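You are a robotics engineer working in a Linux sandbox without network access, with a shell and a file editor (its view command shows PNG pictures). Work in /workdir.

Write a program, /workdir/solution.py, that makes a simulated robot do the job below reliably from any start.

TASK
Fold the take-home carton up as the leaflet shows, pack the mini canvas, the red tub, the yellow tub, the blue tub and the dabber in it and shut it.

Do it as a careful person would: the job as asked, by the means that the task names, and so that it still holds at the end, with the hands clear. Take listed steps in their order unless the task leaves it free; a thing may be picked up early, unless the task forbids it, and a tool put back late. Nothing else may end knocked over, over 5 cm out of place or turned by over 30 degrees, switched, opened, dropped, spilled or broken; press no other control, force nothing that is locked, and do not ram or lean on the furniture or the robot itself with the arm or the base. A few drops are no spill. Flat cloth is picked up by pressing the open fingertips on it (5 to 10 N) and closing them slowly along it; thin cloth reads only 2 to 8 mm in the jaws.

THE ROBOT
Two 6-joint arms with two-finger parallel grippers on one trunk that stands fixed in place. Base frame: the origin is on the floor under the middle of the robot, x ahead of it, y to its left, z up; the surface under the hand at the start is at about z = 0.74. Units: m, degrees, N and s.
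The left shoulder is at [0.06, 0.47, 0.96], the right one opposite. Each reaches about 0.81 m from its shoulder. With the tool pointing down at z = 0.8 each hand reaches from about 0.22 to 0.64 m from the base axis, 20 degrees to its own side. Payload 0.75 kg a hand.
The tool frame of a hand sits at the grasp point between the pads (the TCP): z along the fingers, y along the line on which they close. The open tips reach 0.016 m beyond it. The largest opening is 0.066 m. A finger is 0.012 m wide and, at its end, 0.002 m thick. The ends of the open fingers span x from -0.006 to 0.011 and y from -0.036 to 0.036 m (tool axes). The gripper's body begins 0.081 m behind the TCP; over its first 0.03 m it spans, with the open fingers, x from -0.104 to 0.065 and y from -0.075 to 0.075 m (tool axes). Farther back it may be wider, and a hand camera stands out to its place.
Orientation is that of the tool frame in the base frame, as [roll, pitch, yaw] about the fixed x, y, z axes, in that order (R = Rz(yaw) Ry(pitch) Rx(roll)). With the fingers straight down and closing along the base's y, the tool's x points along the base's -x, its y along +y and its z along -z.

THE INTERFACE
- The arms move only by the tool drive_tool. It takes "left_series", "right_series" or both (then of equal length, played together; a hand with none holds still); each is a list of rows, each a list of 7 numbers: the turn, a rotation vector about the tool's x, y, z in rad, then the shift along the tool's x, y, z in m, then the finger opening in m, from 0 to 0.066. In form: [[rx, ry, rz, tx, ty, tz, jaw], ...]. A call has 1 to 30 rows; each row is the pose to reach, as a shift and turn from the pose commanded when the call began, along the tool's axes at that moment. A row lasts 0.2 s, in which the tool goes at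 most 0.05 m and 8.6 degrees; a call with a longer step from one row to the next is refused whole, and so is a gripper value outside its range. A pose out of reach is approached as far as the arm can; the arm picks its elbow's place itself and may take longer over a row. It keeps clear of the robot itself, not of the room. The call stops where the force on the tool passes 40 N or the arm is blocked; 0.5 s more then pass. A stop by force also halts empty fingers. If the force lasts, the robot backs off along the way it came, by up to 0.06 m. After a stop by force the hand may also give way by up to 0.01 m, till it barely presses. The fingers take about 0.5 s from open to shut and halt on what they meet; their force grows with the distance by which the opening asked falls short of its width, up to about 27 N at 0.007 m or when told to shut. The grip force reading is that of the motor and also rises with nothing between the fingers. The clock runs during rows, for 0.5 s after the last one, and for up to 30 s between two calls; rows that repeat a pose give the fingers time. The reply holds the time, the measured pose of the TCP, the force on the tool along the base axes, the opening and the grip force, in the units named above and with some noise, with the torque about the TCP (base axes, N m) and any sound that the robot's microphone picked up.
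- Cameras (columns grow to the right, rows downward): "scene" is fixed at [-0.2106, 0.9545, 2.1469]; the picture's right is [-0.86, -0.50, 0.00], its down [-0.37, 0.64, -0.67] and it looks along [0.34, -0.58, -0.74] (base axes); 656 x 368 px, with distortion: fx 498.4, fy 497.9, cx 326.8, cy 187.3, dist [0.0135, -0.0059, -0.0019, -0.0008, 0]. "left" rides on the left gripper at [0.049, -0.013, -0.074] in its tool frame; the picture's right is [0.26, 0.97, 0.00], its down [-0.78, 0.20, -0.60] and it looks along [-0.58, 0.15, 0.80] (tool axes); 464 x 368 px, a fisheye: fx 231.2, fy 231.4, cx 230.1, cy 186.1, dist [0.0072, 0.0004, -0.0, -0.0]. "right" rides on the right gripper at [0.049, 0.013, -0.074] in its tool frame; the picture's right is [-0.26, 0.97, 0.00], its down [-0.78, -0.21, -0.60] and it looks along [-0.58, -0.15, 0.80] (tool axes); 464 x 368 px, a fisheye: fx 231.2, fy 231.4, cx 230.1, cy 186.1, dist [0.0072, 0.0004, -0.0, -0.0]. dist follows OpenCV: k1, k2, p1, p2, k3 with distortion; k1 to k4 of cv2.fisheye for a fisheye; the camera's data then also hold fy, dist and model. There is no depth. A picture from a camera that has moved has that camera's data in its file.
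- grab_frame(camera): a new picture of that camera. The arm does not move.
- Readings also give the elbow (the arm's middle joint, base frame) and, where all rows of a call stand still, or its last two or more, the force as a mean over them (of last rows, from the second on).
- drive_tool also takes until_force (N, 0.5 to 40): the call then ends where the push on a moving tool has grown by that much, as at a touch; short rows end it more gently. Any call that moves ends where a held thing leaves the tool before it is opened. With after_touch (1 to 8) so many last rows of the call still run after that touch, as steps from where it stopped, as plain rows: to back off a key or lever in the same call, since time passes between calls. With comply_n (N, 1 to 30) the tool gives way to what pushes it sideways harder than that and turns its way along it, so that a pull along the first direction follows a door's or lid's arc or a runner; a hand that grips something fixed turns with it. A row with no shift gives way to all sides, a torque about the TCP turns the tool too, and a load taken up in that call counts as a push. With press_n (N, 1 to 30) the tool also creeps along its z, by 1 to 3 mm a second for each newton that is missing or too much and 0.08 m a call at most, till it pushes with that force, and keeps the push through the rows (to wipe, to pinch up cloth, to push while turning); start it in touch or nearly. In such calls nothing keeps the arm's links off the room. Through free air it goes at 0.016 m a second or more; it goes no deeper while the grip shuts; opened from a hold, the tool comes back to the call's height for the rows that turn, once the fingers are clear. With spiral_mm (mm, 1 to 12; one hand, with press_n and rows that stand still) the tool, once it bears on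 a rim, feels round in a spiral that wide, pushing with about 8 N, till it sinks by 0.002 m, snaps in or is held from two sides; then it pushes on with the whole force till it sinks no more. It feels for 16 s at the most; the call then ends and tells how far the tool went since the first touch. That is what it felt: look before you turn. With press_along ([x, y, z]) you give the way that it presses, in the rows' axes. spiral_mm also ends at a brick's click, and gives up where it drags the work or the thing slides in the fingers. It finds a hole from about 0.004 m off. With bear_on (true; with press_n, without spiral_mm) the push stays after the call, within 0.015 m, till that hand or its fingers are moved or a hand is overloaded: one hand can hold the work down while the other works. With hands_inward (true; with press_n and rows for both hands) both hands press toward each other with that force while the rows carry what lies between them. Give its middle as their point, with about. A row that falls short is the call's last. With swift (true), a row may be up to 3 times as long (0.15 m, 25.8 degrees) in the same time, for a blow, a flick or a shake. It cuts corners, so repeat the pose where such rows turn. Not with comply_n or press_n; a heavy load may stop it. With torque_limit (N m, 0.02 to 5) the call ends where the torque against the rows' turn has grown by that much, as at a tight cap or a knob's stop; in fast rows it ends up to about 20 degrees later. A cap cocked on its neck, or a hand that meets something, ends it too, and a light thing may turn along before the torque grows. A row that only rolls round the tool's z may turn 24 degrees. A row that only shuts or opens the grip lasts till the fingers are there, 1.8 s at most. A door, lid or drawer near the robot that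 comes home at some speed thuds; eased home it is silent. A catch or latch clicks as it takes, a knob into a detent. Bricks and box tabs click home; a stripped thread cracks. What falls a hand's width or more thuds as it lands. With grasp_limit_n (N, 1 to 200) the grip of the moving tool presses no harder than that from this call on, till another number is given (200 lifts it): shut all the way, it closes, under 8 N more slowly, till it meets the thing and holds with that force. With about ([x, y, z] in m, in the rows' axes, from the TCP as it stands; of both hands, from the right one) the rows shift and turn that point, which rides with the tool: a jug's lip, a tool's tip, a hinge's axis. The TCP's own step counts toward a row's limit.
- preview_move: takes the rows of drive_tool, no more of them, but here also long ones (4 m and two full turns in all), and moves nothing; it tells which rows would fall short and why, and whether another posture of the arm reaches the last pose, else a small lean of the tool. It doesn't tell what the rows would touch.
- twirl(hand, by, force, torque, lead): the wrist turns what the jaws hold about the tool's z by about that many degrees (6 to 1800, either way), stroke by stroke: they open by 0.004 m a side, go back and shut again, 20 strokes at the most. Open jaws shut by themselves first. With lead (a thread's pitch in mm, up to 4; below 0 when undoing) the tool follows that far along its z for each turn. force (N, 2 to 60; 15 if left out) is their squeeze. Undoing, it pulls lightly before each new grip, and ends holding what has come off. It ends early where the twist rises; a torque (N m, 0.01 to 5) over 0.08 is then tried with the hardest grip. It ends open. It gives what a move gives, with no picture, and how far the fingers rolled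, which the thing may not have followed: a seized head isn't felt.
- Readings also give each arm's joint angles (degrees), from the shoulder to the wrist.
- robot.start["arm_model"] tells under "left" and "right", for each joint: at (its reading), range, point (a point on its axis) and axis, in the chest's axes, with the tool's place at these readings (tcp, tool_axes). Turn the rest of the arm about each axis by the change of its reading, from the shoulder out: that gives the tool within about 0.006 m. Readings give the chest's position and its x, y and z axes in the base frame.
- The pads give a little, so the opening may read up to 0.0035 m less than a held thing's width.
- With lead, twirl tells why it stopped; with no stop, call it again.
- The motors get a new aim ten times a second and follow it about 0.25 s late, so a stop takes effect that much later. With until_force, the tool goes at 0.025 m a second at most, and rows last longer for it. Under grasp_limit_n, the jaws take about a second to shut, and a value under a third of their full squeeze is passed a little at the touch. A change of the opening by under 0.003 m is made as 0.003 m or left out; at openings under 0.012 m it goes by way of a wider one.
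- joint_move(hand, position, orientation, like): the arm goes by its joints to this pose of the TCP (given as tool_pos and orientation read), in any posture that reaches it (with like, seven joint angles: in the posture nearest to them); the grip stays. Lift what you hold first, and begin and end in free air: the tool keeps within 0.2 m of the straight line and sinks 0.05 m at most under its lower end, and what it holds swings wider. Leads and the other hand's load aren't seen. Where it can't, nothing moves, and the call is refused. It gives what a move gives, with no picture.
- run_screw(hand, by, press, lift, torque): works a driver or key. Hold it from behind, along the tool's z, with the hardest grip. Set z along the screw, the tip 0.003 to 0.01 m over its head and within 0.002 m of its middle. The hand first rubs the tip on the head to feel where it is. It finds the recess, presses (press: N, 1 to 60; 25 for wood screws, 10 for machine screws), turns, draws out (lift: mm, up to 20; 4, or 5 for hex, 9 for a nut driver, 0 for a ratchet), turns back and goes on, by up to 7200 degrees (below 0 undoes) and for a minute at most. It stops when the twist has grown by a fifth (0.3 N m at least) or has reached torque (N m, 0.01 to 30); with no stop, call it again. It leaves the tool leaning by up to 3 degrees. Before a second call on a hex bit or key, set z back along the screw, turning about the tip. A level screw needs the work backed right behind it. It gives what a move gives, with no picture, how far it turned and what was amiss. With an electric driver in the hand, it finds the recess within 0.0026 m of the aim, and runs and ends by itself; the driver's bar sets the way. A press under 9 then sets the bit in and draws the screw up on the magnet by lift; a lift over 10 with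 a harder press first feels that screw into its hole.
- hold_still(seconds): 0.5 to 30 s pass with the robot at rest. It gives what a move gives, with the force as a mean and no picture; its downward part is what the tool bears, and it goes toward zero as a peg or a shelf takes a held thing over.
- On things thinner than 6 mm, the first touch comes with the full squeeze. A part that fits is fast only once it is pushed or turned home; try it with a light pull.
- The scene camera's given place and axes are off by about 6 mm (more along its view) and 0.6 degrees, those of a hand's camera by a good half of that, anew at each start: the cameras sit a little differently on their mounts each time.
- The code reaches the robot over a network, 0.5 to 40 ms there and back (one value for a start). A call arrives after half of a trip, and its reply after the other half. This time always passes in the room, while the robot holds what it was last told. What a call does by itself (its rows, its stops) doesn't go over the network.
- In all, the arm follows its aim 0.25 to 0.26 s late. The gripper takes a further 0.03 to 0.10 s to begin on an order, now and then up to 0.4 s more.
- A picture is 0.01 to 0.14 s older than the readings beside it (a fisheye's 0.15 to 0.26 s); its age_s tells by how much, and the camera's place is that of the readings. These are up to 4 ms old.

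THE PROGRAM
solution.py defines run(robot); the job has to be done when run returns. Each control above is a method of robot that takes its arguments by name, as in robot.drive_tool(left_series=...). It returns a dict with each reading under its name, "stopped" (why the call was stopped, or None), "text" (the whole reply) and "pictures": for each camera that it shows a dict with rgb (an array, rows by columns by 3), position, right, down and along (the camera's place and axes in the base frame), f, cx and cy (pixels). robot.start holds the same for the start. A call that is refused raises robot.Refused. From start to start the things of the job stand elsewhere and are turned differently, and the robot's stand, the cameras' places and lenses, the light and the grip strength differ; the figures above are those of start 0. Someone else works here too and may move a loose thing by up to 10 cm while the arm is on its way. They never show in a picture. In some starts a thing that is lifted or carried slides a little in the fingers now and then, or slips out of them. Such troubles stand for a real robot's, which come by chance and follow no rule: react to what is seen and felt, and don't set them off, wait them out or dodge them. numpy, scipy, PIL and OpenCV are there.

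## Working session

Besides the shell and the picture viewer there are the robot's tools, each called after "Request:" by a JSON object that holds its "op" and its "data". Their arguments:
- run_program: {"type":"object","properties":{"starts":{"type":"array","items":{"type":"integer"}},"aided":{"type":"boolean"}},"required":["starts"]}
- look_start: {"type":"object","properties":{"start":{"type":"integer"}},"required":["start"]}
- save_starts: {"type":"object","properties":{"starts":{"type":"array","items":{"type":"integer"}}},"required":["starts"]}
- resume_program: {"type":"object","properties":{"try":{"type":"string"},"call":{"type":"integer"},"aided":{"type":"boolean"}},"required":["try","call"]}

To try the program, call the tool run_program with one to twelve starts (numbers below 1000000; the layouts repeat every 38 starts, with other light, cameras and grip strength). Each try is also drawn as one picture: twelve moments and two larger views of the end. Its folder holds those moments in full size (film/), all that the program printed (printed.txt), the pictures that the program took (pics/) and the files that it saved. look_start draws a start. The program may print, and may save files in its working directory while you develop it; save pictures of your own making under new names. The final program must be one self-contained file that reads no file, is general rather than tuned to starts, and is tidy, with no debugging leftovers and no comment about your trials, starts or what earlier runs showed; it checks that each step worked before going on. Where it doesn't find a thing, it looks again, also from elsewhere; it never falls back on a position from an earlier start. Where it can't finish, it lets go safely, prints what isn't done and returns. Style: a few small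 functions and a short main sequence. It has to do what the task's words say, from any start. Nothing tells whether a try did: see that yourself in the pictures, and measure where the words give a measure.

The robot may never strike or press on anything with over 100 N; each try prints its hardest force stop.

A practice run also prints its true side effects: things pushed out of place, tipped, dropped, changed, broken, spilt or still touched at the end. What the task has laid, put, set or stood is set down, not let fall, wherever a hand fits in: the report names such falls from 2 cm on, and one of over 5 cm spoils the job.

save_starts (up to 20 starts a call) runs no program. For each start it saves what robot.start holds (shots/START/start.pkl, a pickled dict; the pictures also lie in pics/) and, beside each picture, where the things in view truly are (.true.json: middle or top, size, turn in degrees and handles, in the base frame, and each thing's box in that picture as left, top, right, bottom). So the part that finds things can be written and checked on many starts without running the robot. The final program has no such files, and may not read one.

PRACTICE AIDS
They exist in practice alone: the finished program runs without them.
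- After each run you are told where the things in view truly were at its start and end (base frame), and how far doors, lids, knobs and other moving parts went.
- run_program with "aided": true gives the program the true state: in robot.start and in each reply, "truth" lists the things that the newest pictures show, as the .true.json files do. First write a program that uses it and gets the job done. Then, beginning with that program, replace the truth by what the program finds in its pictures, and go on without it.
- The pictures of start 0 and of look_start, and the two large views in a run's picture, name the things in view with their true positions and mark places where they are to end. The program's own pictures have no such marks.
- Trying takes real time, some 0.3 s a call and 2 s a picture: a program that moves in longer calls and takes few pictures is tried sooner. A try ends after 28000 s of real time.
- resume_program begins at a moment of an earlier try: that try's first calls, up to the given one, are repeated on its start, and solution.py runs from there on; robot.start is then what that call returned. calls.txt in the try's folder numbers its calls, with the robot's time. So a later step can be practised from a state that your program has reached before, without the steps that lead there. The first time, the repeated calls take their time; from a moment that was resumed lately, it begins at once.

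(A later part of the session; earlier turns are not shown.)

View /workdir/runs/090_start32/film.png

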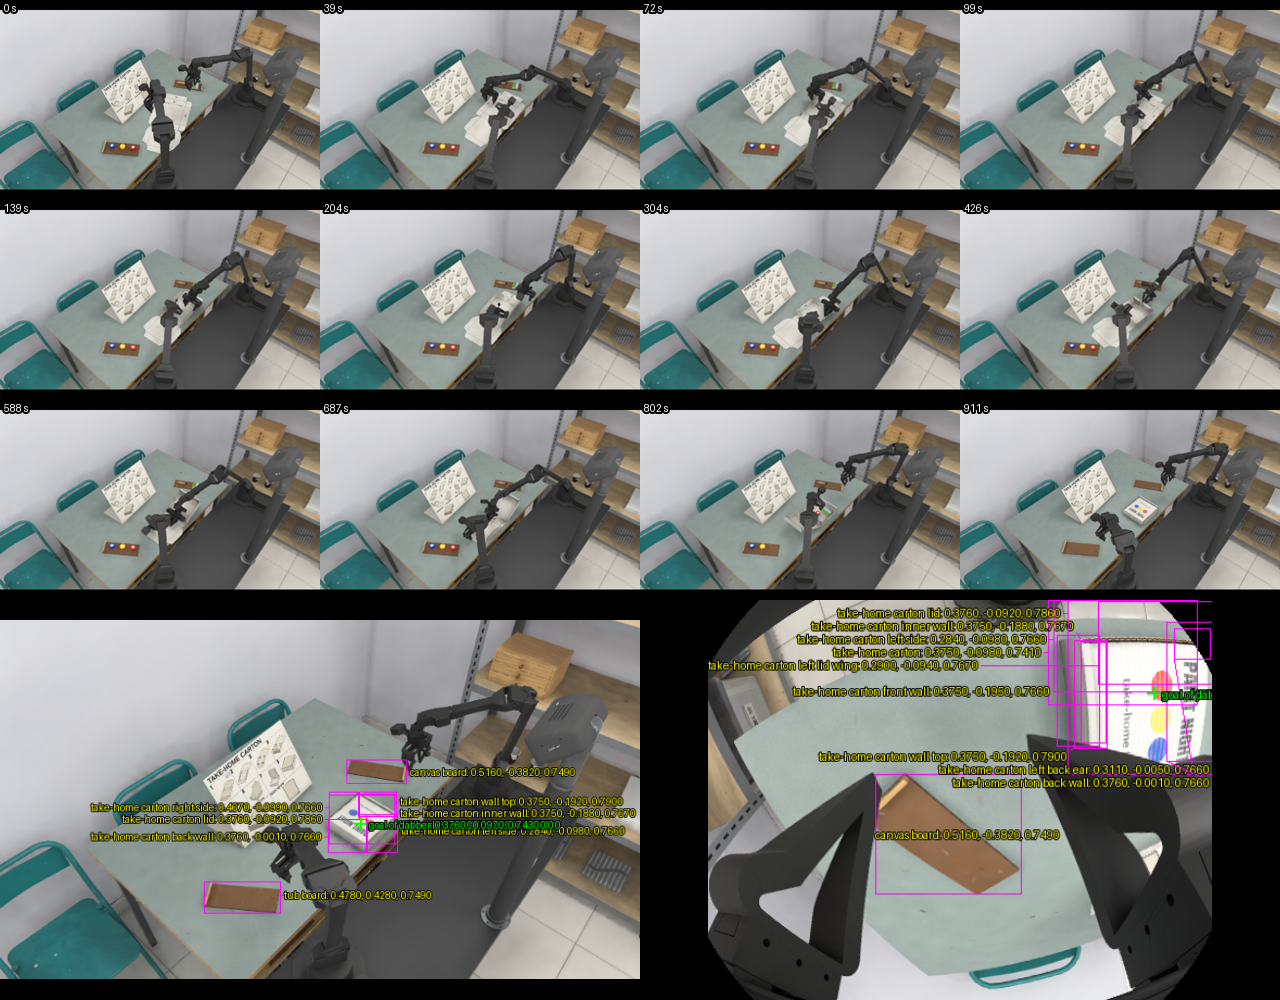

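```bash
cd /workdir; ls runs/090_start32/film; tail -75 solution.py; for d in runs/090_*; do echo $d $(wc -c < $d/printed.txt) $(cmp $d/solution.py solution.py && echo same); done
```

```text
00_0s.png
01_39s.png
02_72s.png
03_99s.png
04_139s.png
05_204s.png
06_304s.png
07_426s.png
08_588s.png
09_687s.png
10_802s.png
11_911s.png
    real, here = rig.belief, rig.belief.carton()
    card, home = apply(inv(here), as_worked(rig, step.name if step.action is stand else None).points()[::5]), np.array([max(step.home[0], rig.near_edge + 0.09), *step.home[1:]])
    def at(cell): return on_table(*home + np.multiply(cell, [0.02, 0.02, 10]))
    def fits(T): return T[0, 3] > rig.near_edge + 0.05 and apply(T, card)[:, 0].max() < rig.far_edge
    def crowding(T): return max(0, 6 - min(rig.off_boards(apply(between(here, T, t), card)) for t in (0.6, 1))) / 5

    prices = {cell: crowding(at(cell)) for cell in itertools.product(range(-2, 4), range(-5, 6), range(-3, 4)) if fits(at(cell))}
    cells, values, best = [cell for cell in prices if prices[cell] < 4.5], {}, (0, 0, 0)
    while cells and len(values) < (10 if max(score, values.get(best, score)) > -1 else 30) and values.get(best, -np.inf) < GOOD:
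        cell = min(cells, key=lambda cell: norm(np.subtract(cell, best)) + 0.3 * norm(cell) + 0.4 * prices[cell])
        cells.remove(cell)
        rig.belief = real.placed(at(cell))
        value, rig.belief = rating(rig, step.action(rig, step.name)) - prices[cell], real
        values[cell] = min(value, rating(rig, move_carton(rig, at(cell))) + GOOD) if value > score + MOVE_COST else value
        best = max(values, key=values.get)
    return at(best) if values.get(best, -np.inf) > score + MOVE_COST else None


def attempt(rig, step):
    """Takes a step's next action, after moving the carton if the arms can't do it well where it lies."""
    for enough in (GOOD - MOVE_COST,) * 2 + (-3, -6, HOPELESS, HOPELESS, -np.inf):
        plan = step.action(rig, step.name)
        score = rating(rig, plan) - rig.tried['fell short']
        target = better_place(rig, step, score) if score < enough else None
        if target is None:
            break
        move = move_carton(rig, target)
        rating(rig, move)
        perform(rig, move)
        rig.tried['fell short'] = 0
    if score < HOPELESS:
        raise GaveUp(f'the hands have no way to get at {step.what}')
    perform(rig, plan)


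def work_through(rig, stage):
    """Works at the first step of a stage that is not done, or has come undone, till none is left."""
    tried = collections.defaultdict(collections.Counter)
    while True:
        step = next((step for step in stage if step.progress(rig, step.name) < rig.bars.get(step, step.aim)), None)
        rig.bars.update({done: done.keep for done in stage[:stage.index(step) if step else None]})
        if step is None:
            return
        rig.tried = tried[step]
        if rig.tried['attempts'] >= 20:
            raise GaveUp(f'{step.what} failed time after time')
        rig.tried['attempts'] += 1
        attempt(rig, step)
        rig.bars[step] = np.interp(rig.tried[rig.doing], [1, 3], [step.aim, step.least])


def stand_back(rig):
    """Puts back whatever is still held, and parks the hands."""
    try:
        for hand, arm in rig.arm.items():
            if arm.load:
                rig.travel({hand: raised(arm.load.taken_at, 50)})
                set_down(rig, hand, arm.load.taken_at)
        rig.withdraw()
        rig.travel({})
    except Upset:
        rig.retreat()


def run(robot):
    rig = Rig(robot)
    try:
        survey(rig)
        for stage in STAGES:
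            work_through(rig, stage)
            rig.locked = TRAY
    except (GaveUp, Upset) as why:
        to_do = (step.what for stage in STAGES for step in stage if rig.bars.get(step) != step.keep)
        print(f'Stopped: {why}. Not done:', ', '.join(dict.fromkeys(to_do)))
    stand_back(rig)
runs/090_start32 0 same
runs/090_start321 0 same
runs/090_start327 0 same
runs/090_start33 0 same
runs/090_start331 0 same
runs/090_start333 0 same
runs/090_start34 0 same
runs/090_start343 0 same
runs/090_start349 0 same
runs/090_start35 0 same
runs/090_start36 0 same
runs/090_start37 0 same
```

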